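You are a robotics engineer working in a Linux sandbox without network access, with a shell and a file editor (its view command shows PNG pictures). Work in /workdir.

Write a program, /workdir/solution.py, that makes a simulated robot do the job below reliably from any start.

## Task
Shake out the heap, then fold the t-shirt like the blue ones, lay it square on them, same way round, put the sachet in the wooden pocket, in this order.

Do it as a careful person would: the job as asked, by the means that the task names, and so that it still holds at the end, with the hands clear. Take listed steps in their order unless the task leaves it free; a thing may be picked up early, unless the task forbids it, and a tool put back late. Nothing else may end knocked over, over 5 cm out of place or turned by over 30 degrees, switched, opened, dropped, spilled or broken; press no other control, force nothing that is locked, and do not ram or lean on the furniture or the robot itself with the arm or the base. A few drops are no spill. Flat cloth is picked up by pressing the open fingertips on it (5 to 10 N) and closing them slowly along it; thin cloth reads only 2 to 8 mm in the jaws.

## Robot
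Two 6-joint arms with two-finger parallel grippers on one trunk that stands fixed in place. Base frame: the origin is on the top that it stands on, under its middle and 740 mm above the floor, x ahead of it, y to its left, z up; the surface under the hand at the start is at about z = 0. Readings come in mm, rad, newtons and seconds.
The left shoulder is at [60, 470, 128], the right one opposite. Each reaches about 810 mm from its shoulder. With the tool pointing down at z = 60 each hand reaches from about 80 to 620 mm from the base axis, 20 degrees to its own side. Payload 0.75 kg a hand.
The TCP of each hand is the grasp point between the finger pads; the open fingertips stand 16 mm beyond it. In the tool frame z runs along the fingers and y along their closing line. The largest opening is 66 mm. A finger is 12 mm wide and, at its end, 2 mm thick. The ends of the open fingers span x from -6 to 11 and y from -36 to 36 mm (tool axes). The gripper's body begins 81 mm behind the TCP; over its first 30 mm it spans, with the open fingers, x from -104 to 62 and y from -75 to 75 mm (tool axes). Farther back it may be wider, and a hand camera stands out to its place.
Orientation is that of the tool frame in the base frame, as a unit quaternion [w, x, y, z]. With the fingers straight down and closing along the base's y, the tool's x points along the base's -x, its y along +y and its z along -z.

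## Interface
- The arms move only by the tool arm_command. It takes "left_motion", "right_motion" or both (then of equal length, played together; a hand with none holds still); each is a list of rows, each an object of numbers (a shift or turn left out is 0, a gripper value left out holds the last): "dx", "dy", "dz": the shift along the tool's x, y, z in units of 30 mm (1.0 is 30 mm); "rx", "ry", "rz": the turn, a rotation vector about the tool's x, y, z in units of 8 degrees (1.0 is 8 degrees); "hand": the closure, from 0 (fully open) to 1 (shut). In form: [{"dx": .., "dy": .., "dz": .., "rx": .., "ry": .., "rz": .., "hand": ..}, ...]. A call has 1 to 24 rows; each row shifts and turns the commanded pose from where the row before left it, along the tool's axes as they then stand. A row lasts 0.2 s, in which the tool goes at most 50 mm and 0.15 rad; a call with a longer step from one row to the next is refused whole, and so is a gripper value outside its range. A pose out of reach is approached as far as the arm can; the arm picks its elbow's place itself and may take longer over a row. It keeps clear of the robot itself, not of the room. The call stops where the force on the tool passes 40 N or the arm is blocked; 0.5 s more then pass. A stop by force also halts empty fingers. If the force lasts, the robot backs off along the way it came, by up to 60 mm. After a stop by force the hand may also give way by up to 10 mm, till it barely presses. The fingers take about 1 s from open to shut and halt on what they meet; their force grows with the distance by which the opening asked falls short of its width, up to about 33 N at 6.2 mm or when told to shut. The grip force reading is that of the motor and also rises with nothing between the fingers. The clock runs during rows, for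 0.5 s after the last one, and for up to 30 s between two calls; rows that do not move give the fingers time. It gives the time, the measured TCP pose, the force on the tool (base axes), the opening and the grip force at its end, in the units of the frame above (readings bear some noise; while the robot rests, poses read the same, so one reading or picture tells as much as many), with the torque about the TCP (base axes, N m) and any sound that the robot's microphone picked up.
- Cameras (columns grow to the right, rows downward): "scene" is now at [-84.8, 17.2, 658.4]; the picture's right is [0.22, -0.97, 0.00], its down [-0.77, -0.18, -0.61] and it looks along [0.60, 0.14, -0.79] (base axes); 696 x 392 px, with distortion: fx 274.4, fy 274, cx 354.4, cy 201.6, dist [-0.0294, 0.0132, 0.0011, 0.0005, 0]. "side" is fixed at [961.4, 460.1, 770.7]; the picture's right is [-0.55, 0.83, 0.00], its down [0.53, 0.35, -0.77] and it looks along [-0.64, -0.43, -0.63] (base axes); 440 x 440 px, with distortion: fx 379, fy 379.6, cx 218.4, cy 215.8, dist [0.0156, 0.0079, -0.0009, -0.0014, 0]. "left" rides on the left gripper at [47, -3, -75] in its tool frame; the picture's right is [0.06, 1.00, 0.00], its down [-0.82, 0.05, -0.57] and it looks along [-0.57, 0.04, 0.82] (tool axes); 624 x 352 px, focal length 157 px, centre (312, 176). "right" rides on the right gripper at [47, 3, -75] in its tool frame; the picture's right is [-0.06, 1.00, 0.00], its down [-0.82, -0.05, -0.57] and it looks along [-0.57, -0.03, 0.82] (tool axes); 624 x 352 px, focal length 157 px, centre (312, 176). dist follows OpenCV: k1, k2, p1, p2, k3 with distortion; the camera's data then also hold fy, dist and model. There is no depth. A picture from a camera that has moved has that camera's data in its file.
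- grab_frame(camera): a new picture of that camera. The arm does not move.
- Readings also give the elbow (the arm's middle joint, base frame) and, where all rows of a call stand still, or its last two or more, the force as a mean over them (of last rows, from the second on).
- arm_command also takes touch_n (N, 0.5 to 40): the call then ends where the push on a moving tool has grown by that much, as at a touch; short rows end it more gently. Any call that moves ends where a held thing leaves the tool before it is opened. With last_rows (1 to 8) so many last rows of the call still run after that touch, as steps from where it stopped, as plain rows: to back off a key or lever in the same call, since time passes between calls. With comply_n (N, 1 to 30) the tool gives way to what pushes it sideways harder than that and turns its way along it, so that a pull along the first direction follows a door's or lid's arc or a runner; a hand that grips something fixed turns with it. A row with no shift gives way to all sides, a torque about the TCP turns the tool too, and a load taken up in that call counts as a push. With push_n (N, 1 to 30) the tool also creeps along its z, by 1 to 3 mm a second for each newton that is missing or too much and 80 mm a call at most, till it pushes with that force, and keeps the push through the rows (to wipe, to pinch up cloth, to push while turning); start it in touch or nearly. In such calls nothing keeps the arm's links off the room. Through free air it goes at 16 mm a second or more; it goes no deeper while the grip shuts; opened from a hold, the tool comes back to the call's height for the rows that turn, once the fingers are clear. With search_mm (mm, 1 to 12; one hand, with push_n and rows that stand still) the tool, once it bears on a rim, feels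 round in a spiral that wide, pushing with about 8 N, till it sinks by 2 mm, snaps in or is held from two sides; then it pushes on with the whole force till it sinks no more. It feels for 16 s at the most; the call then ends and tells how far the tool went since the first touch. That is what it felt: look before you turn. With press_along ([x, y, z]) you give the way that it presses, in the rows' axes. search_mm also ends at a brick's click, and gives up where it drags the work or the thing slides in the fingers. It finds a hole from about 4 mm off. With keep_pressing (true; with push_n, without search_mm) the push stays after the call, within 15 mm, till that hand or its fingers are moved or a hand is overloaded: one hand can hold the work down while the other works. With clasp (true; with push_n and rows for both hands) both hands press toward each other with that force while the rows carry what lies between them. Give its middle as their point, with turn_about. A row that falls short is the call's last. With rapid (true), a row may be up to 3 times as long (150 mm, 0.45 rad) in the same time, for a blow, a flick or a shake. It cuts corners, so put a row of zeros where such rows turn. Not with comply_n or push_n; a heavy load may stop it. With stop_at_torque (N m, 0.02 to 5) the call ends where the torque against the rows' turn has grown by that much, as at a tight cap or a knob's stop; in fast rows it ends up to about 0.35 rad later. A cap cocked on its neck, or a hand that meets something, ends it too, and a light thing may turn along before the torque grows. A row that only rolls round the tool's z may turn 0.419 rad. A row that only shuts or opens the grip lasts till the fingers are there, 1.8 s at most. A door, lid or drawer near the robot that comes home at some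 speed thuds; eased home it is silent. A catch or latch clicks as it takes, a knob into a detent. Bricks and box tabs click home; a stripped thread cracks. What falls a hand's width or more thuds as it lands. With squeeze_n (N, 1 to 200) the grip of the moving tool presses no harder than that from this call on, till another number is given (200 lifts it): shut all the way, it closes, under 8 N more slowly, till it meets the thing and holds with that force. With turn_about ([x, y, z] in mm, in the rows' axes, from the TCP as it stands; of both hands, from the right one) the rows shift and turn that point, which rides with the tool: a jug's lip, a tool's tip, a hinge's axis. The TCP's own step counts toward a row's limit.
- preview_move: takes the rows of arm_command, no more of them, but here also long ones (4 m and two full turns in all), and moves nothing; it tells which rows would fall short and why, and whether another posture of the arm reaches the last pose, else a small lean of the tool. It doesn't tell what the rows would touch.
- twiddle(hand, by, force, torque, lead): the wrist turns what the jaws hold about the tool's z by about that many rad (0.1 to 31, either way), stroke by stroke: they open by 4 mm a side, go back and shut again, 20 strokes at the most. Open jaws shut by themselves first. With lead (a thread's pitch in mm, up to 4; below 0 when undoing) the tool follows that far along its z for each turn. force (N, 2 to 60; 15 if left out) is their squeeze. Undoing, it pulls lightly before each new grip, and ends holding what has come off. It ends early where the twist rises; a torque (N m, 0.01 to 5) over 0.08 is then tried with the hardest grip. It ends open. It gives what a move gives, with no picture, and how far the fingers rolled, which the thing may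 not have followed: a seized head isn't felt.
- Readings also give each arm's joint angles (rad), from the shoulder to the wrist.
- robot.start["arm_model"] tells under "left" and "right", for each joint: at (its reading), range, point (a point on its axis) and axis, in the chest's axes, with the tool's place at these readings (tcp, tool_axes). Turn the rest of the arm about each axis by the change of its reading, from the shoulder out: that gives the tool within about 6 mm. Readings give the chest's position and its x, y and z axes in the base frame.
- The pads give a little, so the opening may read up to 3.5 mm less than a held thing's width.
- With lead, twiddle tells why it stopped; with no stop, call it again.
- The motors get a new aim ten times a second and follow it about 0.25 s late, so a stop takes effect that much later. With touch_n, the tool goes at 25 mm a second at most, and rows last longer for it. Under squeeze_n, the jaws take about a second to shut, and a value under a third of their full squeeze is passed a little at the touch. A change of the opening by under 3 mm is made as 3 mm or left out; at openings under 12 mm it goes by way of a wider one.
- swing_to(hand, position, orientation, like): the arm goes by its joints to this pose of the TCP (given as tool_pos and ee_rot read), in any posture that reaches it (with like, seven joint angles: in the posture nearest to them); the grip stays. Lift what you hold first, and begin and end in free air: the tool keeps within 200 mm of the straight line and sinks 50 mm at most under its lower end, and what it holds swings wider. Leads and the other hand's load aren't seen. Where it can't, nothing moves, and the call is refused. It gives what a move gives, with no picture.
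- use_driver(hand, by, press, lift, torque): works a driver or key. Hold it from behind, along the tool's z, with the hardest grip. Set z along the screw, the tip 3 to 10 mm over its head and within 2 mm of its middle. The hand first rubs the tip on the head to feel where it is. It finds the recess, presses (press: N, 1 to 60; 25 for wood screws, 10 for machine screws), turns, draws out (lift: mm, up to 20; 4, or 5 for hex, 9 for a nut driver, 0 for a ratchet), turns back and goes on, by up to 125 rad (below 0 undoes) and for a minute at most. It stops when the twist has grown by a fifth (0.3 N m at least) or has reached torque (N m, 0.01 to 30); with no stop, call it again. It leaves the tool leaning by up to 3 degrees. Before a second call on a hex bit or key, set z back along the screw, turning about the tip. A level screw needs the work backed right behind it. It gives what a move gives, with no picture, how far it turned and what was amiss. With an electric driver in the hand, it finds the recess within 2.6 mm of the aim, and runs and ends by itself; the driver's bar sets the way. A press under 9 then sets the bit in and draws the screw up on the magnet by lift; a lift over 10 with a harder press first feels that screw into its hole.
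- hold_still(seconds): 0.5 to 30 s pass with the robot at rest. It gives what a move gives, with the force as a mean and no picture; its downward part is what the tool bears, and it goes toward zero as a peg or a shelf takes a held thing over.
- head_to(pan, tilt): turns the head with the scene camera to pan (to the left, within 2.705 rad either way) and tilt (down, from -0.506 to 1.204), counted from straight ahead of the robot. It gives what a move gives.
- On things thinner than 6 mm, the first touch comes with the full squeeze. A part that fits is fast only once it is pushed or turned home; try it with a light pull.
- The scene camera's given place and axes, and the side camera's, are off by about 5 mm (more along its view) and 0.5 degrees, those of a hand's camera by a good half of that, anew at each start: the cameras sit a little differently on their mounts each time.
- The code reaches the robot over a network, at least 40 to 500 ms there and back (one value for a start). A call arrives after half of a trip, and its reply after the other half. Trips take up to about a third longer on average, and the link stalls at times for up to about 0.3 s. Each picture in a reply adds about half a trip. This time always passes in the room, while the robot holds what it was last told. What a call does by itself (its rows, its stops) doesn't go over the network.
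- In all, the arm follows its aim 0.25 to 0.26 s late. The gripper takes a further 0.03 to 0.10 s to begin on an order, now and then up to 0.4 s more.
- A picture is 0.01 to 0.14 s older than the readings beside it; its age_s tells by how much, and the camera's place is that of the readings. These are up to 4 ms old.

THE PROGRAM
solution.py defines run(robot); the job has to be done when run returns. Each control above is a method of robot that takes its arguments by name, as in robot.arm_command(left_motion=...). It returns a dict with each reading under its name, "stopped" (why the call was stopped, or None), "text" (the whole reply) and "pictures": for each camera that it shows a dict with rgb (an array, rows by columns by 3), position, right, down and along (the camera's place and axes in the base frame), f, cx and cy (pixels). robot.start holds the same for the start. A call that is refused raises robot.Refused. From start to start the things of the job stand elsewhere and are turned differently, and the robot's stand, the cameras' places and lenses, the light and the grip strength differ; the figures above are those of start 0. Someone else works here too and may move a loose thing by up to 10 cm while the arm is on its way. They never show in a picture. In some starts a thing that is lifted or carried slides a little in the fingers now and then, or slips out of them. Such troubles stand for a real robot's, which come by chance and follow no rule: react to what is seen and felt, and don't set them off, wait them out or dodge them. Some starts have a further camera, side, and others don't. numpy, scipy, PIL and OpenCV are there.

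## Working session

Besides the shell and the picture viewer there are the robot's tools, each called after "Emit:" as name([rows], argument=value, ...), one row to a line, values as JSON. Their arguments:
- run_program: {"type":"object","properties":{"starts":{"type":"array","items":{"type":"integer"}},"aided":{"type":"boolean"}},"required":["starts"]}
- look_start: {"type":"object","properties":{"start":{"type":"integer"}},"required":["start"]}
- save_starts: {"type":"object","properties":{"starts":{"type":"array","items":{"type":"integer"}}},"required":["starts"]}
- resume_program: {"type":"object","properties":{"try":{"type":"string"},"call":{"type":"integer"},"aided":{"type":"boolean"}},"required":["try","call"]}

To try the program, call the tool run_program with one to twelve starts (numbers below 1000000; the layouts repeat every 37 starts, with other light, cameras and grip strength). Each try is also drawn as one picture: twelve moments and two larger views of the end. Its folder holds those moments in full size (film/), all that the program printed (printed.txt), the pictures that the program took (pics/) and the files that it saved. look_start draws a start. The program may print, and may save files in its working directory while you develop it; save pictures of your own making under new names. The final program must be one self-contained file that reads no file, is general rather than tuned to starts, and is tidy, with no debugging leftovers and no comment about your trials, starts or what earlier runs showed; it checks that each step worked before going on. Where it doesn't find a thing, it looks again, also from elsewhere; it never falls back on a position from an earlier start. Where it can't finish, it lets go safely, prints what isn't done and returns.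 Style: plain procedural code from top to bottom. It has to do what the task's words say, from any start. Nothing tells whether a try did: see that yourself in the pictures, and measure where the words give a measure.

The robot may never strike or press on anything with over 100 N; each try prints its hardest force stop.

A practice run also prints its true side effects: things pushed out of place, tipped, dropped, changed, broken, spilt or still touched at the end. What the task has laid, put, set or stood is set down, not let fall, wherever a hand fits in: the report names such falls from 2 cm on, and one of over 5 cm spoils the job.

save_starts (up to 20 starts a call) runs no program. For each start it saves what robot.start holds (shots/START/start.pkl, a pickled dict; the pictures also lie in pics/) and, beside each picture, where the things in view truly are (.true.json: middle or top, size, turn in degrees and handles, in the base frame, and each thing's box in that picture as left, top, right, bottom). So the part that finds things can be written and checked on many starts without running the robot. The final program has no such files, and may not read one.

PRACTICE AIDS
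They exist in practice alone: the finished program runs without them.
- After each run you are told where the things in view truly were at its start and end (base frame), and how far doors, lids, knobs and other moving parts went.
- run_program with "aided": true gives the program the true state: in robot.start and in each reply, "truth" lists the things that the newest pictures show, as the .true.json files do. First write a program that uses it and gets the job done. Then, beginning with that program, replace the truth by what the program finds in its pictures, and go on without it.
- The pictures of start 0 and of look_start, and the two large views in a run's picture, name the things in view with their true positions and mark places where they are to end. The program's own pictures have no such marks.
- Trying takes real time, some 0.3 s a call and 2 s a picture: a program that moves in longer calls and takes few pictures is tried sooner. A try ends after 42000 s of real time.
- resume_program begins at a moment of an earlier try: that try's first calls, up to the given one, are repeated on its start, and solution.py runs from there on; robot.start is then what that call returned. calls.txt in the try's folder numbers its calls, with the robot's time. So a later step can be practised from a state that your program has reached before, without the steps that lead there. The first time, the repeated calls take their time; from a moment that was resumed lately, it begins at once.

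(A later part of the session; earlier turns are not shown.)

```bash
cd /workdir && sed -n 1,420p src/c_steps.py
```

```text
# Pinching cloth

def edge_grip(hand, inner, out, toward, width, tilt, pitch, follow):
    """A grip across an edge: one fingertip at inner on the cloth, the other width mm farther out and lower."""
    middle, slope = inner + out * width / 2, np.tan(np.radians(pitch))
    head = heading(perp(out) * np.sign(perp(out) @ toward))
    R = leaning(hand, [on_level(middle, -8), on_level(middle + 8 * along(head), 50)], head, tilt,
                (heading(-out), pitch))
    return {'middle': middle, 'R': R, 'span': width * np.hypot(1, slope), 'rise': width / 2 * slope,
            'draw': -out * (follow * width + 4 * give(hand, middle)),
            'peek': along(head) * max(0, 14 - 50 * R[:2, 2] @ along(head)) + 38 * slope * out}


def corner_target(corner, ahead, aside, grip, toward):
    """The target for a pinch at a corner whose edges face ahead and aside."""
    inner = corner - grip[0] * ahead - grip[1] * aside
    return inner, along(grip[2]) @ (ahead, aside), toward, [(aside, grip[1]), (ahead, grip[0])]


def give(hand, p):
    """By how many mm the arm yields to a newton there."""
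    return (distance(hand, p) / 460) ** 2


def hover(grips, z):
    """Hold the open hands over their grips so that their cameras see them."""
    ways = {}
    for hand, grip in grips.items():
        p = grip['middle'] + grip['peek']
        ways[hand] = [way(hand, 0.85 * p + 0.15 * aim(hand)[:2], z + 55, grip['R'], closure(grip['span']), FAST),
                      way(hand, p, z, grip['R'])]
    go(ways)


def press_and_shut(grips, surface):
    """Press the open fingertips down till the force shows it, and close them slowly along the table."""
    level = {hand: max(surface, grip['rise']) for hand, grip in grips.items()}
    go({hand: [point(grip['middle'], level[hand] + 18, grip['R'], closure(grip['span']))]
        for hand, grip in grips.items()}, 14)
    log('   lag', {h: np.round(lag(h), 1) for h in grips}, 'F', {h: force(h)[2] for h in grips})  #dev
    ways = {}
    for hand, grip in grips.items():
        p, off = grip['middle'], np.clip(lag(hand), -6, (6, 6, 8))
        z = level[hand] - off[2] - 4 * give(hand, p) + 12 * norm(grip['R'][:2, 2])
        ways[hand] = [point(p - off[:2] - 1.5 * along(bearing(hand, p)), z, grip['R'])]
    for _ in range(4):
        play(route(ways, 9))
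        show('down', ways)  #dev
        ways = {hand: [point(p, p[2] - min(11 - force(hand)[2], 8) * give(hand, p), R)]
                for hand, (p, R) in S['aim'].items() if hand in grips and force(hand)[2] < 6.5}
        if not ways:
            break
    paths = {}
    for hand, grip in grips.items():
        p, R = S['aim'][hand]
        p = p - (0, 0, (np.clip(10 - force(hand)[2], 0, 8) - np.clip(force(hand)[2] - 18, 0, 6) / 2) * give(hand, p))
        draw = on_level(grip['draw'], -grip['rise'])
        paths[hand] = [(p, R, S['closed'][hand])] + [(p + draw * k, R, 1.) for k in (0.1, 0.35, 0.65, 0.85, 0.93, 1)]
        S['pinched'][hand] = grip['middle'], R
    S['squeeze'] = 30
    play(paths)
    S['squeeze'] = 200
    if any(holds(hand) and S['reading'][hand + '_grip_force'] < 10 for hand in grips):
        set_fingers(grips, 1.)
    show('pinch', grips)  #dev


def pinch_edges(shirt, targets, pitch=4., tilts=(0, 0), surface=2., follow=0.35, thick=0.):
    """Pinch the shirt next to its outline. Gives the pinched points as the scene camera would place them.

    A target is the inner fingertip's place, the way to the outer one, roughly the way that the hand faces, and the way
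    and distance to each edge close by.
    """
    todo, pinched = list(targets), {}
    for deeper, gap, steeper, least in ((0, 9, 0, thick), (3, 5, -6, thick), (7, 11, 5, 0)):
        grips = {}
        for hand in todo:
            inner, out, toward, edges = targets[hand]
            width = min(far / max(normal @ out, 0.1) for normal, far in edges) + deeper + gap
            grips[hand] = edge_grip(hand, inner + S['offset'][hand] - deeper * out, out, toward, width,
                                    tilts[HANDS.index(hand)], pitch + steeper, follow)
        hover(grips, surface + 38)
        for hand, grip in grips.items():
            inner, out, _, edges = targets[hand]
            c, planned = colours(hand_picture(hand), surface + 1.5), inner + S['offset'][hand]
            match_shirt(hand, c, shirt, inner)
            seen = inner + S['offset'][hand]
            for normal, far in edges:
                log('   edge', hand, edge_along(c, seen + far * normal, normal, 16 + 2 * deeper))  #dev
                seen = seen + normal * (edge_along(c, seen + far * normal, normal, 16 + 2 * deeper) or 0)
            grip['middle'] = grip['middle'] + seen - planned
            pinched[hand] = seen - S['offset'][hand] - deeper * out
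        press_and_shut(grips, surface)
        todo = [hand for hand in todo if not holds(hand) or opening(hand) < least]
        if not todo:
            return pinched
        log('   MISSED', todo)  #dev
    raise RuntimeError('the fingers get no hold of the t-shirt')


def put_back():
    """After a mishap near the table: take what a hand still holds back to where it was pinched, and let go."""
    ways = {}
    for hand in filter(holds, HANDS):
        p, R = S['pinched'][hand]
        height = 12 + min(0.3 * norm(aim(hand)[:2] - p), 90)
        ways[hand] = [way(hand, (aim(hand)[:2] + p) / 2, max(height, aim(hand)[2] / 2), R), way(hand, p, 10, R)]
    if ways:
        play(route(ways, 28))
    let_go(HANDS)


def put_down():
    """After a mishap in the air: lay what a hand still holds on the middle of the table, and let go."""
    high = [hand for hand in HANDS if holds(hand) and aim(hand)[2] > 60]
    if len(high) < 2:
        let_go([hand for hand in HANDS if hand not in high], 40)
    if high:
        half = max(norm(aim('left') - aim('right')) / 2 if len(high) == 2 else 0, 70)
        play(route({hand: [aloft(hand, aim(hand), max(aim(hand)[2], 400), 55)]
                    + [aloft(hand, (x, SIDE[hand] * half - 55), z, tilt)
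                       for x, z, tilt in ((480, 440, 55), (370, 250, 40), (190, 20, 20))] for hand in high}))
        let_go(high, 34)


# Shaking out

def choose_place(cam, shirt, half_shape, best_x, xs):
    """Where on the table a shape, given by one half, lies clear of the other things."""
    c = colours(cam, 0)
    things = solid_part(c['wood'] | c['blue'] | c['purple'], 6) & ~grown(shirt, 8)
    spots = np.array([(x, y) for x in xs for y in range(-130, 46, 5)], float)
    shape = np.array([(u, s * v) for u, v in half_shape for s in (-1, 1)], float)
    room = sample(clearance(things | ~S['table']), spots[:, None] + shape).min(1)
    best = (np.minimum(room, 24) - np.abs(spots - (best_x, -55)) @ (0.2, 0.15)).argmax()
    log('   place', spots[best], 'room', round(float(room[best])))  #dev
    return spots[best]


def pinch_heap(ends, takers):
    """Pinch ends of the heap; takers tells which hand takes which end."""
    on_pile = (np.abs(to_frame(ends, S['board']) - (PILE_MIDDLE, 0)) < PILE / 2 - 15).all(1).any()
    insist(on_pile and 'the t-shirt lies crumpled on the pile')
    grips = {}
    for hand, k in takers.items():
        out = unit(ends[k] - ends[1 - k])
        p = ends[k] - 12 * out
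        grips[hand] = {'middle': p, 'out': out, 'span': 36, 'rise': 0, 'draw': -4 * out, 'peek': 0,
                       'R': leaning(hand, [on_level(p, -8), on_level(p, 110)], bearing(hand, p), 24)}
    for depth in (10, 13, 16):
        hover(grips, 70)
        for hand, grip in grips.items():
            c = colours(hand_picture(hand), 5)
            cloth = c['yellow'] & c['seen'] & around(grip['middle'], 55)
            insist(cloth.sum() < 25 and 'the heap is not where it was seen')
            inside = -clearance(c['yellow'] | ~c['seen'])[cloth]
            points = GRID[cloth][inside >= min(depth, inside.max())]
            outmost = points @ grip['out'] - 0.35 * norm(points - grip['middle'], axis=1)
            grip['middle'] = points[outmost.argmax()]
        press_and_shut(grips, 3.)
        grips = {hand: grip for hand, grip in grips.items() if not holds(hand)}
        if not grips:
            return
        log('   MISSED', list(grips))  #dev
    raise RuntimeError('the fingers get no hold of the heap')


def draw_nearer(ends, k):
    """One hand draws the end of the heap that the other one cannot reach toward that hand."""
    hand, toward = HANDS[1 - k], -along(bearing(HANDS[k], ends[k]))
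    pinch_heap(ends, {hand: k})
    p, R = S['aim'][hand]
    carry({hand: [raised(hand, 45), way(hand, p[:2] + 90 * toward, 45, R), way(hand, p[:2] + 120 * toward, 14, R)]}, 30)
    let_go([hand], 34)


def spread_heap(cam, shirt, ends):
    """Lift the heap by its ends, stretch and shake it, and draw it out on the table toward the robot."""
    x0, y0 = choose_place(cam, shirt, [(0, 235), (40, 215), (90, 165), (200, 165), (325, 165)], 165, range(135, 200, 5))
    pinch_heap(ends, {'left': 0, 'right': 1})
    half = 185

    def held(hand, x, z, tilt):
        return aloft(hand, vec(x, y0 + SIDE[hand] * half), z, tilt)

    carry({hand: [raised(hand, 90), aloft(hand, (held(hand, 380, 450, 55)[0] + aim(hand)) / 2, 290, 40),
                  held(hand, 380, 450, 55)] for hand in HANDS})
    while half < 220 and force('right')[1] - force('left')[1] < 7:
        half += 18
        carry({hand: [held(hand, 380, 450, 55)] for hand in HANDS})
    half -= 4
    shake(2)
    carry({hand: [held(hand, x0 + 390, 375, 55), held(hand, x0 + 240, 240, 40), held(hand, x0, 20, 20)]
           for hand in HANDS})
    let_go(HANDS, 34, {hand: vec(-12, 12 * SIDE[hand]) for hand in HANDS})


def pinch_hem(shirt, hem, first):
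    """Pinch the hem's corners, the left hand that with the index first. Gives half the span that keeps it taut."""
    across = unit(hem[1] - hem[0])
    pinch_edges(shirt, {hand: corner_target(hem[k], -perp(across), (2 * k - 1) * across, HEM_GRIP,
                                            along(0.7 * bearing(hand, hem[k])))
                        for hand, k in zip(HANDS, (first, 1 - first))}, 3, (15, 15))
    log('   hem span', round(norm(aim('left') - aim('right')) / 2 + 3), 'of', round(norm(hem[1] - hem[0]) / 2))  #dev
    return norm(aim('left') - aim('right')) / 2 + 3


def lay_from_hem(cam, shirt, hem, first):
    """Hang the shirt from its hem, shake it, and draw it out flat toward the robot."""
    shape = [(0, 160), (120, 160), (245, 195), (290, 215), (330, 230), (385, 135), (425, 55), (420, 0)]
    x0, y0 = choose_place(cam, shirt, shape, 120, range(95, 160, 5))
    half = pinch_hem(shirt, hem, first)

    def at(hand, x):
        return vec(x + S['offset'][hand][0], y0 + SIDE[hand] * half)

    def held(hand, x, z, tilt):
        return way(hand, at(hand, x), z, facing(-90 * SIDE[hand], min(tilt, 45)))

    carry({hand: [raised(hand, 70), held(hand, np.clip(hem[0, 0], 320, 460), 330, 50), held(hand, 460, 535, 72)]
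           for hand in HANDS})
    shake(1)
    peek('side'); log('   tension', (force('right') - force('left'))[1] / 2)  #dev
    ways = {}
    for hand in HANDS:
        R = laying(hand, vec(0, 0, 0), HEM_GRIP[2], 12, 3)
        ways[hand] = [held(hand, 590, 440, 65), held(hand, 400, 290, 45), way(hand, at(hand, x0 + 90), 70, R),
                      way(hand, at(hand, x0 + 18), 4, R, None, 30)]
    carry(ways)
    let_go(HANDS, 24, {hand: 24 * along((180 - HEM_GRIP[2]) * SIDE[hand]) for hand in HANDS})


def lay_crosswise(shirt, hem):
    """Lay the shirt down with one corner of its hem behind the other, so that the hands can change corners."""
    half = pinch_hem(shirt, hem, 0)
    stations = ((300, -55, 90, 240, 40), (350, -55, 90, 440, 55), (350, -110, 135, 440, 55), (350, -170, 180, 400, 55),
                (350, -90, 180, 220, 40), (350, 40, 180, 12, 20))
    carry({hand: [raised(hand, 70)] + [aloft(hand, vec(x, y) + SIDE[hand] * half * along(turn), z, tilt)
                                       for x, y, turn, z, tilt in stations] for hand in HANDS})
    let_go(HANDS, 24, {hand: vec(0, 20) for hand in HANDS})


def shake_out():
    """Work on the shirt till it lies flat, front down, with its hem toward the robot. Gives its mask and frame."""
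    last = None
    for moves_left in range(7, -1, -1):
        cam, shirt = search('t-shirt', find_shirt)
        misfit, hem = find_hem(shirt)
        frame = flat_frame(shirt, hem) if misfit < 5 else None
        note('shake out', last, 'hem', round(misfit, 1), 'area', shirt.sum() * CELL ** 2, 'print', shows_print(cam, shirt))  #dev
        if frame is not None and not shows_print(cam, shirt):
            return shirt, frame
        insist(not moves_left and 'the t-shirt does not come to lie flat')
        spread, ends = shirt.sum() * CELL ** 2 > 70000, far_ends(cam, shirt)
        stretch = [distance(hand, end) for hand, end in zip(HANDS, ends)]
        try:
            if frame is not None:
                lay_crosswise(shirt, hem)
                last = 'crosswise'
            elif last == 'crosswise' and misfit < 8:
                lay_from_hem(cam, shirt, hem, hem[:, 0].argmax())
                last = 'hem'
            elif (spread and misfit < 6.5) or (last == 'spread' and misfit < 12):
                lay_from_hem(cam, shirt, hem, hem[:, 1].argmax())
                last = 'hem'
            elif max(stretch) > 735:
                draw_nearer(ends, np.argmax(stretch))
            else:
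                spread_heap(cam, shirt, ends)
                last = 'spread'
        except RuntimeError:
            mishap()  #dev
            put_down()


# Folding

def fold_over(hand, frame, start, flat, line, top):
    """Carry the pinched point from start over the line to the mirror image of its place on the flat shirt."""
    pivot = line + 5

    def at(u, v, z, pace):
        return way(hand, spot(frame, hand, u, v) + S['offset'][hand], z, S['pinched'][hand][1], None, pace)

    arc = []
    for angle in (40, 70, 105, 135):
        u, v = start + (flat - start) * min(1, angle / 105)
        out, up = 0.93 * (v - pivot) * along(angle)
        arc.append(at(u, pivot + out, 4 + up, 28))
    end = 2 * pivot - flat[1]
    log('   fold', hand, np.round(start), np.round(flat), round(end))  #dev
    carry({hand: arc + [at(flat[0], end + 14, top + 10, 28), at(flat[0], end, top, 15)]})
    let_go([hand], 22, {hand: -22 * outward(frame, hand)})


def smoothed_out(edge):
    """Where a point of the outline would be on the flat shirt; a sleeve with its end turned in lies farther up."""
    if edge[0] < 200 or edge[1] < 170:
        return edge
    return CUFF if edge[0] < CUFF[0] else edge + (0, 12)


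def fold_edges(shirt, frame, edges, bite, line, tops):
    """Pinch the sides at edges, and fold first the left and then the right one over the line."""
    pinched = pinch_edges(shirt, {hand: (spot(frame, hand, u, v - bite), outward(frame, hand), along(frame[2]),
                                         [(outward(frame, hand), bite)]) for hand, (u, v) in edges.items()})
    start = {hand: to_frame(p, frame) * (1, SIDE[hand]) for hand, p in pinched.items()}
    if len(edges) == 2:
        u, v = start['right']
        flap, aside = v - line - 5, tipped(S['aim']['right'][1], frame[2] + 90, 25)
        carry({'right': [way('right', spot(frame, 'right', u, v - 0.04 * flap) + S['offset']['right'], 4 + 0.25 * flap,
                             aside)]}, 28)
    for hand, top in zip(HANDS, tops):
        if hand in edges:
            fold_over(hand, frame, start[hand], start[hand] + smoothed_out(edges[hand]) - edges[hand], line, top)


def waist(edge):
    return vec(55, reach_at(edge, 55))


def cuff(edge):
    """The place for the fingers on a sleeve's end."""
    sleeve = edge[(edge[:, 0] > 235) & (edge[:, 0] < 365)]
    insist(len(sleeve) == 0 and 'the t-shirt has left its place')
    u = min(sleeve[sleeve[:, 1] > sleeve[:, 1].max() - 3, 0].mean() - 16, 325)
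    return vec(u, reach_at(edge, u))


def fold_in_sides(shirt, frame):
    """Fold in the sides at the hem, then at the sleeves. Gives the shirt's new mask."""
    for find, bite, line, tops in (waist, 16, WAIST_LINE, (7, 7)), (cuff, 18, CUFF_LINE, (9, 13)):
        for tries_left in (3, 2, 1, 0):
            edges = {hand: find(half_outline(shirt, frame, hand)) for hand in HANDS}
            note('sides', find.__name__, {h: np.round(e) for h, e in edges.items()})  #dev
            edges = {hand: edge for hand, edge in edges.items() if edge[1] > 122}
            if not edges:
                break
            insist(not tries_left and 'a side of the t-shirt does not stay folded')
            try:
                fold_edges(shirt, frame, edges, bite, line, tops)
            except RuntimeError:
                mishap()  #dev
                put_back()
            shirt = look_at_shirt()
    return shirt


def end_corners(shirt, frame, end, grip):
    """Targets at the corners of the near (-1) or far (1) end of the shirt, once its sides are folded in."""
    targets = {}
    for hand in HANDS:
        u = ends_at(shirt, frame, 70 * SIDE[hand], 4)[end > 0]
        v = np.clip(reach_at(half_outline(shirt, frame, hand), u - end * (grip[0] + 8)), 75, 112)
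        u = ends_at(shirt, frame, (v - grip[1]) * SIDE[hand], 3)[end > 0]
        log('   corner', hand, round(u), round(v))  #dev
        out = outward(frame, hand)
        targets[hand] = corner_target(spot(frame, hand, u, v), end * along(frame[2]), out, grip, -out)
    return targets


def near_tilts(frame):
    """The tilts that keep both hands, at the near corners of the shirt, clear of each other and the robot's post."""
    return np.clip(vec(2, 0) - vec(0.2, -0.2) * frame[1], 2, 16)


def hem_middle(shirt, frame):
    """The middle of the folded shirt's near end."""
    u = np.mean([ends_at(shirt, frame, v, 10)[0] for v in (-60, 60)])
    left, right = (np.mean([reach_at(half_outline(shirt, frame, hand), u + k) for k in (20, 35, 50)]) for hand in HANDS)
    return vec(u, (left - right) / 2)


def fold_shoulders(shirt, frame):
    """Pinch both shoulders, draw the shirt clear of the robot's post, and carry them over onto the hem."""
    hem = hem_middle(shirt, frame)
    drag = vec(np.clip(185 - place(hem, frame)[0], 0, 70), 0)
    pinched = pinch_edges(shirt, end_corners(shirt, frame, 1, SHOULDER_GRIP), SHOULDER_PITCH, (16, 16), 3., 0.4)
    start = {hand: to_frame(p, frame) for hand, p in pinched.items()}
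    first, half = dict(S['aim']), (start['left'] - start['right'])[1] / 2 + 6

    def arc(angles, hem):
        ways = {hand: [] for hand in HANDS}
        for hand, tilt in zip(HANDS, near_tilts(frame)):
            p0 = place(start[hand] + drag + (8, 6 * SIDE[hand]), frame) + S['offset'][hand]
            p1 = place(hem + (SHOULDER_LAND, half * SIDE[hand]), frame) + usual_offset([hand])
            last = laying(hand, frame, SHOULDER_GRIP[2], tilt + 4, 22)
            for angle in angles:
                back, up = along(angle)
                R = tipped(blend(first[hand][1], last, (1 - back) / 2), frame[2] - 90 * SIDE[hand], 12 * up)
                ways[hand].append(way(hand, p0 + (p1 - p0) * (1 - back) / 2, 14 + SHOULDER_ARC * up, R, None,
                                      35 if 0 < angle < 165 else 20))
        carry(ways)

    log('   hem', np.round(hem), 'drag', np.round(drag), start, half)  #dev
    arc((0, 25, 50, 75, 95), hem + drag)
    shirt = find_shirt(picture('scene'))
    insist(shirt is None and 'the t-shirt has left its place')
    log('   hem now', np.round(hem_middle(shirt, frame))); peek('side')  #dev
    arc((115, 135, 155, 170, 180), np.clip(hem_middle(shirt, frame), hem + drag - 40, hem + drag + 40))
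    show('landed'); peek('side')  #dev
    let_go(HANDS, 24, {hand: 22 * along(frame[2] + (180 - SHOULDER_GRIP[2]) * SIDE[hand]) for hand in HANDS})


def fold_in_half(shirt, frame):
    """Gives the folded shirt's mask and frame."""
    frame = centred(shirt, frame, 20, 385)[0]
    note('strip', np.round(frame, 1), ends_at(shirt, frame, 0, 80), [(u, *(round(reach_at(half_outline(shirt, frame, h), u)) for h in HANDS)) for u in range(20, 400, 40)])  #dev
    for _ in range(2):
        try:
            fold_shoulders(shirt, frame)
        except RuntimeError:
            mishap()  #dev
            put_back()
        shirt = look_at_shirt()
        lengths = [np.ptp(ends_at(shirt, frame, v, 10)) for v in (-55, 55)]
        note('packet', np.round(lengths), np.round(ends_at(shirt, frame, 0, 70)))  #dev
        if all(abs(length - PILE[0]) < 35 for length in lengths):
            return shirt, folded_frame(shirt, frame)[0]
        insist(min(lengths) < 350 and 'the t-shirt is folded askew')
```

```bash
cd /workdir && sed -n 420,720p src/c_steps.py; cat src/x_exp.py src/z_dev.py
```

```text
        insist(min(lengths) < 350 and 'the t-shirt is folded askew')
    raise RuntimeError('the shoulders do not stay on the hem')


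# Moving the board

def work_place(board, shirt, frame):
    """A free place for the board at which both hands reach the pile."""
    off_shirt, on_table = clearance(shirt), -clearance(S['table'])
    rim = np.array([p for k in np.linspace(-1, 1, 8) for s in (-1, 1) for p in ((k, s), (s, k))])
    rim = rim * BOARD / 2 + (BOARD_MIDDLE, 0)
    spots = np.array([(x, y) for x in range(120, 330, 10) for y in range(100, 460, 10)], float)
    left_hand = place([(ends_at(shirt, frame, 0, 70)[0] + u, v) for u, v in ((45, 175), (-15, 150))], frame)

    def lack(distances, least):
        return np.maximum(least - distances.min(1), 0)

    best = (np.inf,)
    for turn in range(-50, 11, 5):
        turned = vec(0, 0, turn)
        edge = spots[:, None] + place(rim, turned)
        grips = spots[:, None] + place(vec((-100, 75), (-100, -75), (130, -75)) + (PILE_MIDDLE, 0), turned)
        off_pile = (np.abs(to_frame(left_hand - spots[:, None], turned) - (PILE_MIDDLE, 0)) - PILE / 2).max(-1)
        cost = 6 * (lack(sample(off_shirt, edge), 24) + lack(sample(on_table, edge), -10)
                    + lack(distance('left', edge), 135) + lack(norm(edge, axis=-1), 80))
        cost += 3 * (lack(off_pile, 22) + lack(distance('left', grips[:, :1]), 235))
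        cost += np.maximum(distance('right', grips[:, 1:]) - (660, 700), 0).sum(1)
        cost += 0.04 * norm(spots - board[:2], axis=1) + 0.3 * abs(turn - board[2]) + 0.4 * abs(turn + 10)
        if cost.min() < best[0]:
            best = cost.min(), vec(*spots[cost.argmin()], turn)
    log('   work place', best)  #dev
    return best[1]


def is_at(board, goal, within):
    return norm(board[:2] - goal[:2]) < within and abs(board[2] - goal[2]) < 0.4 * within


def past_the_foot(board):
    """The board's frame, moved away from the left arm's foot if it is too close to that."""
    foot = to_frame(SHOULDER['left'], board) - (BOARD_MIDDLE, 0)
    gap = np.clip(foot, -BOARD / 2, BOARD / 2) - foot
    return vec(*place(unit(gap) * max(135 - norm(gap), 0), board), board[2])


def slide_board(board, goal, within, looked_again):
    """Take the board by the side wall of its pocket and slide it to goal."""
    wall = (-4, -61)
    p = place(wall, board) + usual_offset()
    R = leaning('left', [on_level(p, 10)], board[2])
    go({'left': [way('left', p, 150, R, closure(50), FAST), way('left', p, 52, R)]})
    seen = match_board(hand_picture('left'), board, -1)
    log('   board', np.round(board, 1), 'by hand', seen if seen is None else np.round(seen, 1))  #dev
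    insist(seen is None and not looked_again and 'the board is not where it was seen')
    seen = board + on_level(usual_offset(), 0) if seen is None else seen
    off = np.clip(lag('left'), -8, 8)
    p = place(wall, seen) - 0.6 * off[:2]
    R = leaning('left', [on_level(p, 10)], seen[2])
    go({'left': [point(p, 36, R), point(p, 14 - off[2], R, None, 15)]})
    S['squeeze'] = 40
    set_fingers(['left'], 1., 5)
    show('wall', ['left'])  #dev
    insist(not 3 < opening('left') < 13 and 'the fingers have missed the pocket')
    shift, z, target = aim('left')[:2] - place(wall, board), aim('left')[2] + 6, goal
    for _ in range(3):
        stations = [*map(past_the_foot, np.linspace(S['board'], target, 2 + int(norm(target - S['board']) / 34))[1:-1]),
                    target]
        go({'left': [way('left', place(wall, at) + shift, z, rotation((0, 0, np.radians(at[2] - board[2]))) @ R)
                     for at in stations]}, 18, 0.05)
        S['board'] = target
        found = find_board(picture('scene'), goal)
        log('   at', found, 'goal', goal)  #dev
        if found is None or is_at(found, goal, 0.6 * within):
            break
        target = target + np.clip(goal - found, (-25, -25, -12), (25, 25, 12))


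def bring_board(goal, within):
    for attempt in range(5):
        board = look_at_board()
        note('board', np.round(board, 1), 'goal', np.round(goal, 1))  #dev
        if is_at(board, goal, within):
            return board
        insist(attempt == 4 and 'the board does not go to its place')
        with suppress(RuntimeError):
            slide_board(board, goal, within, attempt > 0)
        S['squeeze'] = 200
        let_go(['left'], max(26, opening('left')))


# Laying the folded shirt on the pile

def pinch_fold(frame):
    """Pinch the folded end with both hands. Gives the shirt's frame, half its size, and the grips in that frame."""
    shirt = look_at_shirt()
    frame, half = folded_frame(shirt, frame)
    ahead, targets = along(frame[2]), {}
    for hand in HANDS:
        u = ends_at(shirt, frame, FOLD_SPAN * SIDE[hand], 5)[1] - FOLD_BITE
        targets[hand] = spot(frame, hand, u, FOLD_SPAN), ahead, -outward(frame, hand), [(ahead, FOLD_BITE)]
    pinched = pinch_edges(shirt, targets, FOLD_PITCH, FOLD_TILTS, 6., FOLD_FOLLOW, FOLD_THICK)
    log('   half', np.round(half), 'frame', np.round(frame, 1), 'grips', {h: np.round(to_frame(p, frame)) for h, p in pinched.items()}); peek('side')  #dev
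    return frame, half, {hand: to_frame(p, frame) for hand, p in pinched.items()}


def lead_fold(frame, level, grips, *stations):
    """Lead the held fold through stations, making up for what the arms sag.

    A station tells how far ahead of and above their places on a shirt lying at frame the grips are, and the pace.
    """
    ways = {}
    for hand, (grip, R) in grips.items():
        off, R = np.clip(lag(hand), -12, 12), rotation((0, 0, np.radians(frame[2]))) @ R
        off = off * (0.8, 0.8, 0.8) if aim(hand)[2] > 30 else 0 * off
        ways[hand] = [way(hand, place(grip + (u, 0), frame) - off[:2], level + z - off[2], R, None, pace)
                      for u, z, pace in stations]
    carry(ways)
    log('   lag', {h: np.round(lag(h)) for h in HANDS}, 'w', [opening(h) for h in HANDS], 'T', round((force('right') - force('left'))[1] / 2, 1))  #dev


def lay_on_pile(pile, frame):
    """Lift the folded shirt by its fold, set its collar on the pile's near end and draw it out over the pile."""
    frame, half, pinched = pinch_fold(frame)
    middle = (measured('left')[0] + measured('right')[0])[:2] / 2
    held = vec(*middle, frame[2])
    grips = {hand: (np.mean([*pinched.values()], 0) + to_frame(measured(hand)[0], held),
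                    rotation((0, 0, -np.radians(frame[2]))) @ S['aim'][hand][1]) for hand in HANDS}
    frame = vec(*place(-np.mean([*pinched.values()], 0), held), frame[2])
    long = 2 * half[0] - FOLD_BITE
    lead_fold(frame, 0, grips, (-4, 35, 20), (-25, 90, 30), (-65, 145, 35))
    peek('side')  #dev
    lead_fold(frame, 0, grips, (-110, long, 35), (-125, PILE_TOP + long + 25, 35))
    peek('side', 'scene')  #dev
    goal = pile + on_level(usual_offset(), 0)
    log('   hang pile', np.round(pile, 1), 'goal', np.round(goal, 1))  #dev
    lead_fold(goal, PILE_TOP, grips, (-long - 22, long + 22, 40))
    peek('side', 'scene')  #dev
    lead_fold(goal, PILE_TOP, grips, (-long - 5, long - 12, 20), (45 - long, long - 45, 28), (105 - long, long - 95, 28))
    peek('side')  #dev
    lead_fold(goal, PILE_TOP, grips, (-45, 55, 28), (-12, 30, 20), (0, LAY_HEIGHT, 12))
    show('set'); peek('side', 'scene')  #dev
    let_go(HANDS, 28, {hand: LAY_SWEEP * along(pile[2]) for hand in HANDS})


def lies_square(pile):
    """Whether the shirt's four edges are those of the pile."""
    shirt = search('t-shirt', lambda cam: find_shirt(cam, PILE_TOP + 14))[1]
    sides = [side_line(half_outline(shirt, pile, hand), -60, 85) @ (1, u) for hand in HANDS for u in (-60, 85)]
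    off = np.r_[np.abs(ends_at(shirt, pile, 0, 70)) - PILE[0] / 2, np.array(sides) - PILE[1] / 2]
    note('on pile: near far left left right right', np.round(off))  #dev
    peek('side')  #dev
    return np.abs(off).max() < 25


def fold_onto_pile():
    """Gives whether the shirt has come to lie square on the pile."""
    shirt, frame = shake_out()
    shirt = fold_in_sides(shirt, frame)
    shirt, frame = fold_in_half(shirt, frame)
    S['home'] = look_at_board()
    board = bring_board(work_place(S['home'], shirt, frame), 22)
    pile = search('pile', lambda cam: find_pile(cam, board))[1]
    lay_on_pile(pile, frame)
    return lies_square(pile)


def return_board():
    if S['home'] is not None:
        bring_board(S['home'], 14)
        S['home'] = None


# The sachet

def take_sachet(hand, sachet, level):
    """Grip the sachet across its width. Gives how high the fingertips are over what it lies on."""
    head = max(sachet[2] + vec(-180, 0, 180), key=lambda a: along(a) @ along(0.6 * bearing(hand, sachet)))
    p = sachet[:2] + 22 * along(head)
    R = leaning(hand, [on_level(p, 0), on_level(p, 60)], head)
    go({hand: [way(hand, p, 150, R, 0., FAST), way(hand, p, level + 62, R)]})
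    seen = find_sachet(hand_picture(hand), around(sachet, 140))
    log('   sachet', np.round(sachet), 'by hand', seen if seen is None else np.round(seen))  #dev
    insist(seen is None and 'the sachet is not where it was seen')
    R = leaning(hand, [on_level(seen, 0), on_level(seen, 60)], head + (seen[2] - head + 90) % 180 - 90)
    go({hand: [point(seen, level + 34, R)]})
    off = np.clip(lag(hand), -9, 9)
    go({hand: [point(seen[:2] - off[:2], level + 7 - off[2], R)]}, 16)
    S['squeeze'] = 9
    set_fingers([hand], 1., 2)
    show('sachet', [hand])  #dev
    insist(not 15 < opening(hand) < 50 and 'the fingers have missed the sachet')
    return measured(hand)[0][2] - level


def set_down(hand, p, R, z):
    """Lower the held sachet till the fingertips are at z, and let go."""
    carry({hand: [way(hand, p, z + 12, R)]}, 14)
    play(route({hand: [way(hand, p, z - lag(hand)[2] - 2, R)]}, 7))
    show('set down', [hand])  #dev
    set_fingers([hand], closure(opening(hand) + 12), 3)
    go({hand: [raised(hand, aim(hand)[2] + 35, 20), raised(hand, 160, FAST), parked(hand)]})


def hand_across(height):
    """Carry the sachet low over the table to where the left hand reaches it."""
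    z, middle = aim('right')[2] + 16, vec(265, 15)
    carry({'right': [raised('right', z, 15), way('right', middle, z, facing(0))]}, 36)
    set_down('right', middle, facing(0), height)


def put_in_pocket(board, height):
    """Carry the sachet in from the side, just over the rim, and lower it where the hand's camera sees the pocket."""
    R, z = leaning('left', [on_level(board, 10)], board[2] - 90), height + 41

    def beside(v, level, pace=None):
        return way('left', place((-5, v), board), level, R, None, pace)

    carry({'left': [raised('left', z - 20, 15), beside(-230, z - 8), beside(-165, z)]}, 36)
    high = z - np.clip(lag('left')[2], -12, 0)
    carry({'left': [beside(-140, high, 15), beside(40, high)]}, 36)
    seen = match_board(hand_picture('left'), board, 1)
    log('   pocket', np.round(board, 1), 'by hand', seen if seen is None else np.round(seen, 1))  #dev
    seen = board + on_level(usual_offset(), 0) if seen is None else seen
    R = leaning('left', [on_level(seen, 10)], seen[2] - 90)
    carry({'left': [way('left', seen, z - 4, R)]}, 20)
    set_down('left', seen[:2] - np.clip(lag('left')[:2], -8, 8), R, POCKET_FLOOR + height)


def stow_sachet():
    for moves_left in range(7, -1, -1):
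        board = look_at_board()
        sachet = search('sachet', lambda cam: find_sachet(cam, grown(S['table'], 10)))[1]
        u, v = to_frame(sachet, board)
        note('sachet', np.round(sachet), 'in pocket frame', round(u), round(v))  #dev
        if abs(u) < 34 and abs(v) < 70:
            return
        insist(not moves_left and 'the sachet does not get into the pocket')
        hand = 'left' if distance('left', sachet) < 570 else 'right'
        height = 0
        try:
            height = take_sachet(hand, sachet, BOARD_TOP if -45 < u < 60 and abs(v) < BOARD[1] / 2 else 0)
            if hand == 'left':
                put_in_pocket(board, height)
            else:
                hand_across(height)
        except RuntimeError:
            mishap()  #dev
            if holds(hand):
                play(route({hand: [way(hand, aim(hand), height + 2, S['aim'][hand][1])]}, 7))
            let_go([hand], FULL_OPENING)


# The job

def run(robot):
    S.update(robot=robot, reading=robot.start, view=None, board=None, home=None, squeeze=200, pinched={},
             told=dict.fromkeys(HANDS, 200), closed=dict.fromkeys(HANDS, 0.),
             offset={hand: vec(0, 0) for hand in HANDS}, offsets={hand: [] for hand in HANDS})
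    S['aim'] = {hand: measured(hand) for hand in HANDS}
    todo = ['fold the t-shirt and lay it on the pile', 'put the sachet in the pocket']
    try:
        park(HANDS)
        S['table'] = search('table', find_table)[1]
        look_at_board()
        for tries_left in (1, 0):
            try:
                if not fold_onto_pile():
                    print('Not done: the t-shirt is on the pile, but its edges are not square with it.')
                break
            except RuntimeError as trouble:
                mishap()  #dev
                put_down()
                return_board()
                insist(not tries_left and trouble)
        todo[0] = 'slide the board back to its place'
        return_board()
        del todo[0]
        stow_sachet()
    except (RuntimeError, robot.Refused) as trouble:
        mishap()  #dev
        S['aim'] = {hand: measured(hand) for hand in HANDS}
        put_down()
        print(f'Not done: {"; ".join(todo)}. Reason: {trouble}.')


# ---- experiment
def _run(robot):
    S.update(robot=robot, reading=robot.start, view=(0,1.0), home=None, squeeze=200, pinched={}, told=dict.fromkeys(HANDS, 200), closed={'left':closure(26),'right':closure(24)},
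             offset={'left':vec(-2,-14),'right':vec(-2,-10)}, offsets={'left':[vec(0,-13)],'right':[vec(0.5,-10.5)]}, board=vec(188.8,226,-8.4))
    S['aim'] = {hand: parked(hand)[:2] for hand in HANDS}
    S['table'] = (GRID[...,0]<680)&(np.abs(GRID[...,1])<600)
    globals().update(X)
    pile = find_pile(picture('scene'), S['board'])
    lay_on_pile(pile, vec(125.5,-48.7,2.7))
    lies_square(pile)
X=dict(FOLD_TILTS=(18,43),FOLD_SPAN=44.,FOLD_BITE=20.)


# ---- development harness
import traceback
def log(*a):
    with open('log.txt','a') as f: print(*a,file=f)
def truth(name):
    for t in S.get('truth') or []:
        if t['name']==name: return t
def note(*a):
    t=truth('yellow t-shirt'); log('==',S['reading']['time_s'],*a)
    if t: log('      truth',{k:v for k,v in t.items() if k not in('name','box')})
    if a[0] in('board','sachet') or 'pile' in a[0]: log('      ',[{k:v for k,v in t.items() if k in('centre','top','yaw','tilt')} for t in S.get('truth') or [] if t['name'] in('wooden pocket','folded blue t-shirt','sachet')])
def show(tag,hands=HANDS):
    r=S['reading']; s=f"[{tag}] t={r['time_s']}"
    for h in hands: s+=f"\n    {h[0]} tip={np.round(measured(h)[0],1)} err={np.round(lag(h),1)} F={r[h+'_force']} w={r[h+'_gripper_width']} g={r[h+'_grip_force']}"
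    log(s)
def mishap(): log('   MISHAP',traceback.format_exc().strip().splitlines()[-1]); show('mishap')
def picture(camera):
    r=S['robot'].grab_frame(camera=camera)
    if camera=='scene' and 'truth' in r: S['truth']=r['truth']
    return r['pictures'][camera]
def peek(*cams):
    for c in cams:
        try: picture(c)
        except Exception: pass
    t=truth('yellow t-shirt')
    if 'scene' in cams and t: log('      truth',{k:v for k,v in t.items() if k not in('name','box')})
import contextlib
@contextlib.contextmanager
def suppress(e):
    try: yield
    except e: mishap()
class TimeUp(Exception): pass
_play=play
def play(paths):
    if S['reading']['time_s']>S.get('cap',CAP): raise TimeUp
    return _play(paths)
_run=run
def run(robot):
    S['truth']=robot.start.get('truth'); t=truth('linen board')
    if t:
        L=min(LAY,key=lambda s:np.hypot(LAY[s][0]-t['centre'][0],LAY[s][1]-t['centre'][1])); globals().update(VAR.get(L,{})); log('layout',L,VAR.get(L))
    try: _run(robot); log('end',S['reading']['time_s'])
    except Exception: log(traceback.format_exc())
LAY={0: [430.0, 389.0], 1: [390.0, 378.0], 2: [362.0, 382.0], 3: [398.0, 306.0], 4: [390.0, 335.0], 5: [521.0, 327.0], 6: [340.0, 332.0], 7: [446.0, 345.0], 8: [475.0, 417.0], 9: [381.0, 461.0], 10: [445.0, 367.0], 11: [350.0, 351.0], 12: [352.0, 303.0], 13: [479.0, 438.0], 14: [393.0, 304.0], 15: [398.0, 337.0], 16: [359.0, 315.0], 17: [386.0, 348.0], 18: [506.0, 386.0], 19: [415.0, 345.0], 20: [465.0, 420.0], 21: [333.0, 342.0], 22: [432.0, 388.0], 23: [361.0, 385.0], 24: [339.0, 331.0], 25: [391.0, 446.0], 26: [469.0, 281.0], 27: [503.0, 453.0], 28: [487.0, 424.0], 29: [444.0, 427.0], 30: [627.0, 325.0], 31: [400.0, 372.0], 32: [416.0, 384.0], 33: [345.0, 322.0], 34: [356.0, 302.0], 35: [359.0, 483.0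], 36: [378.0, 336.0]}
```

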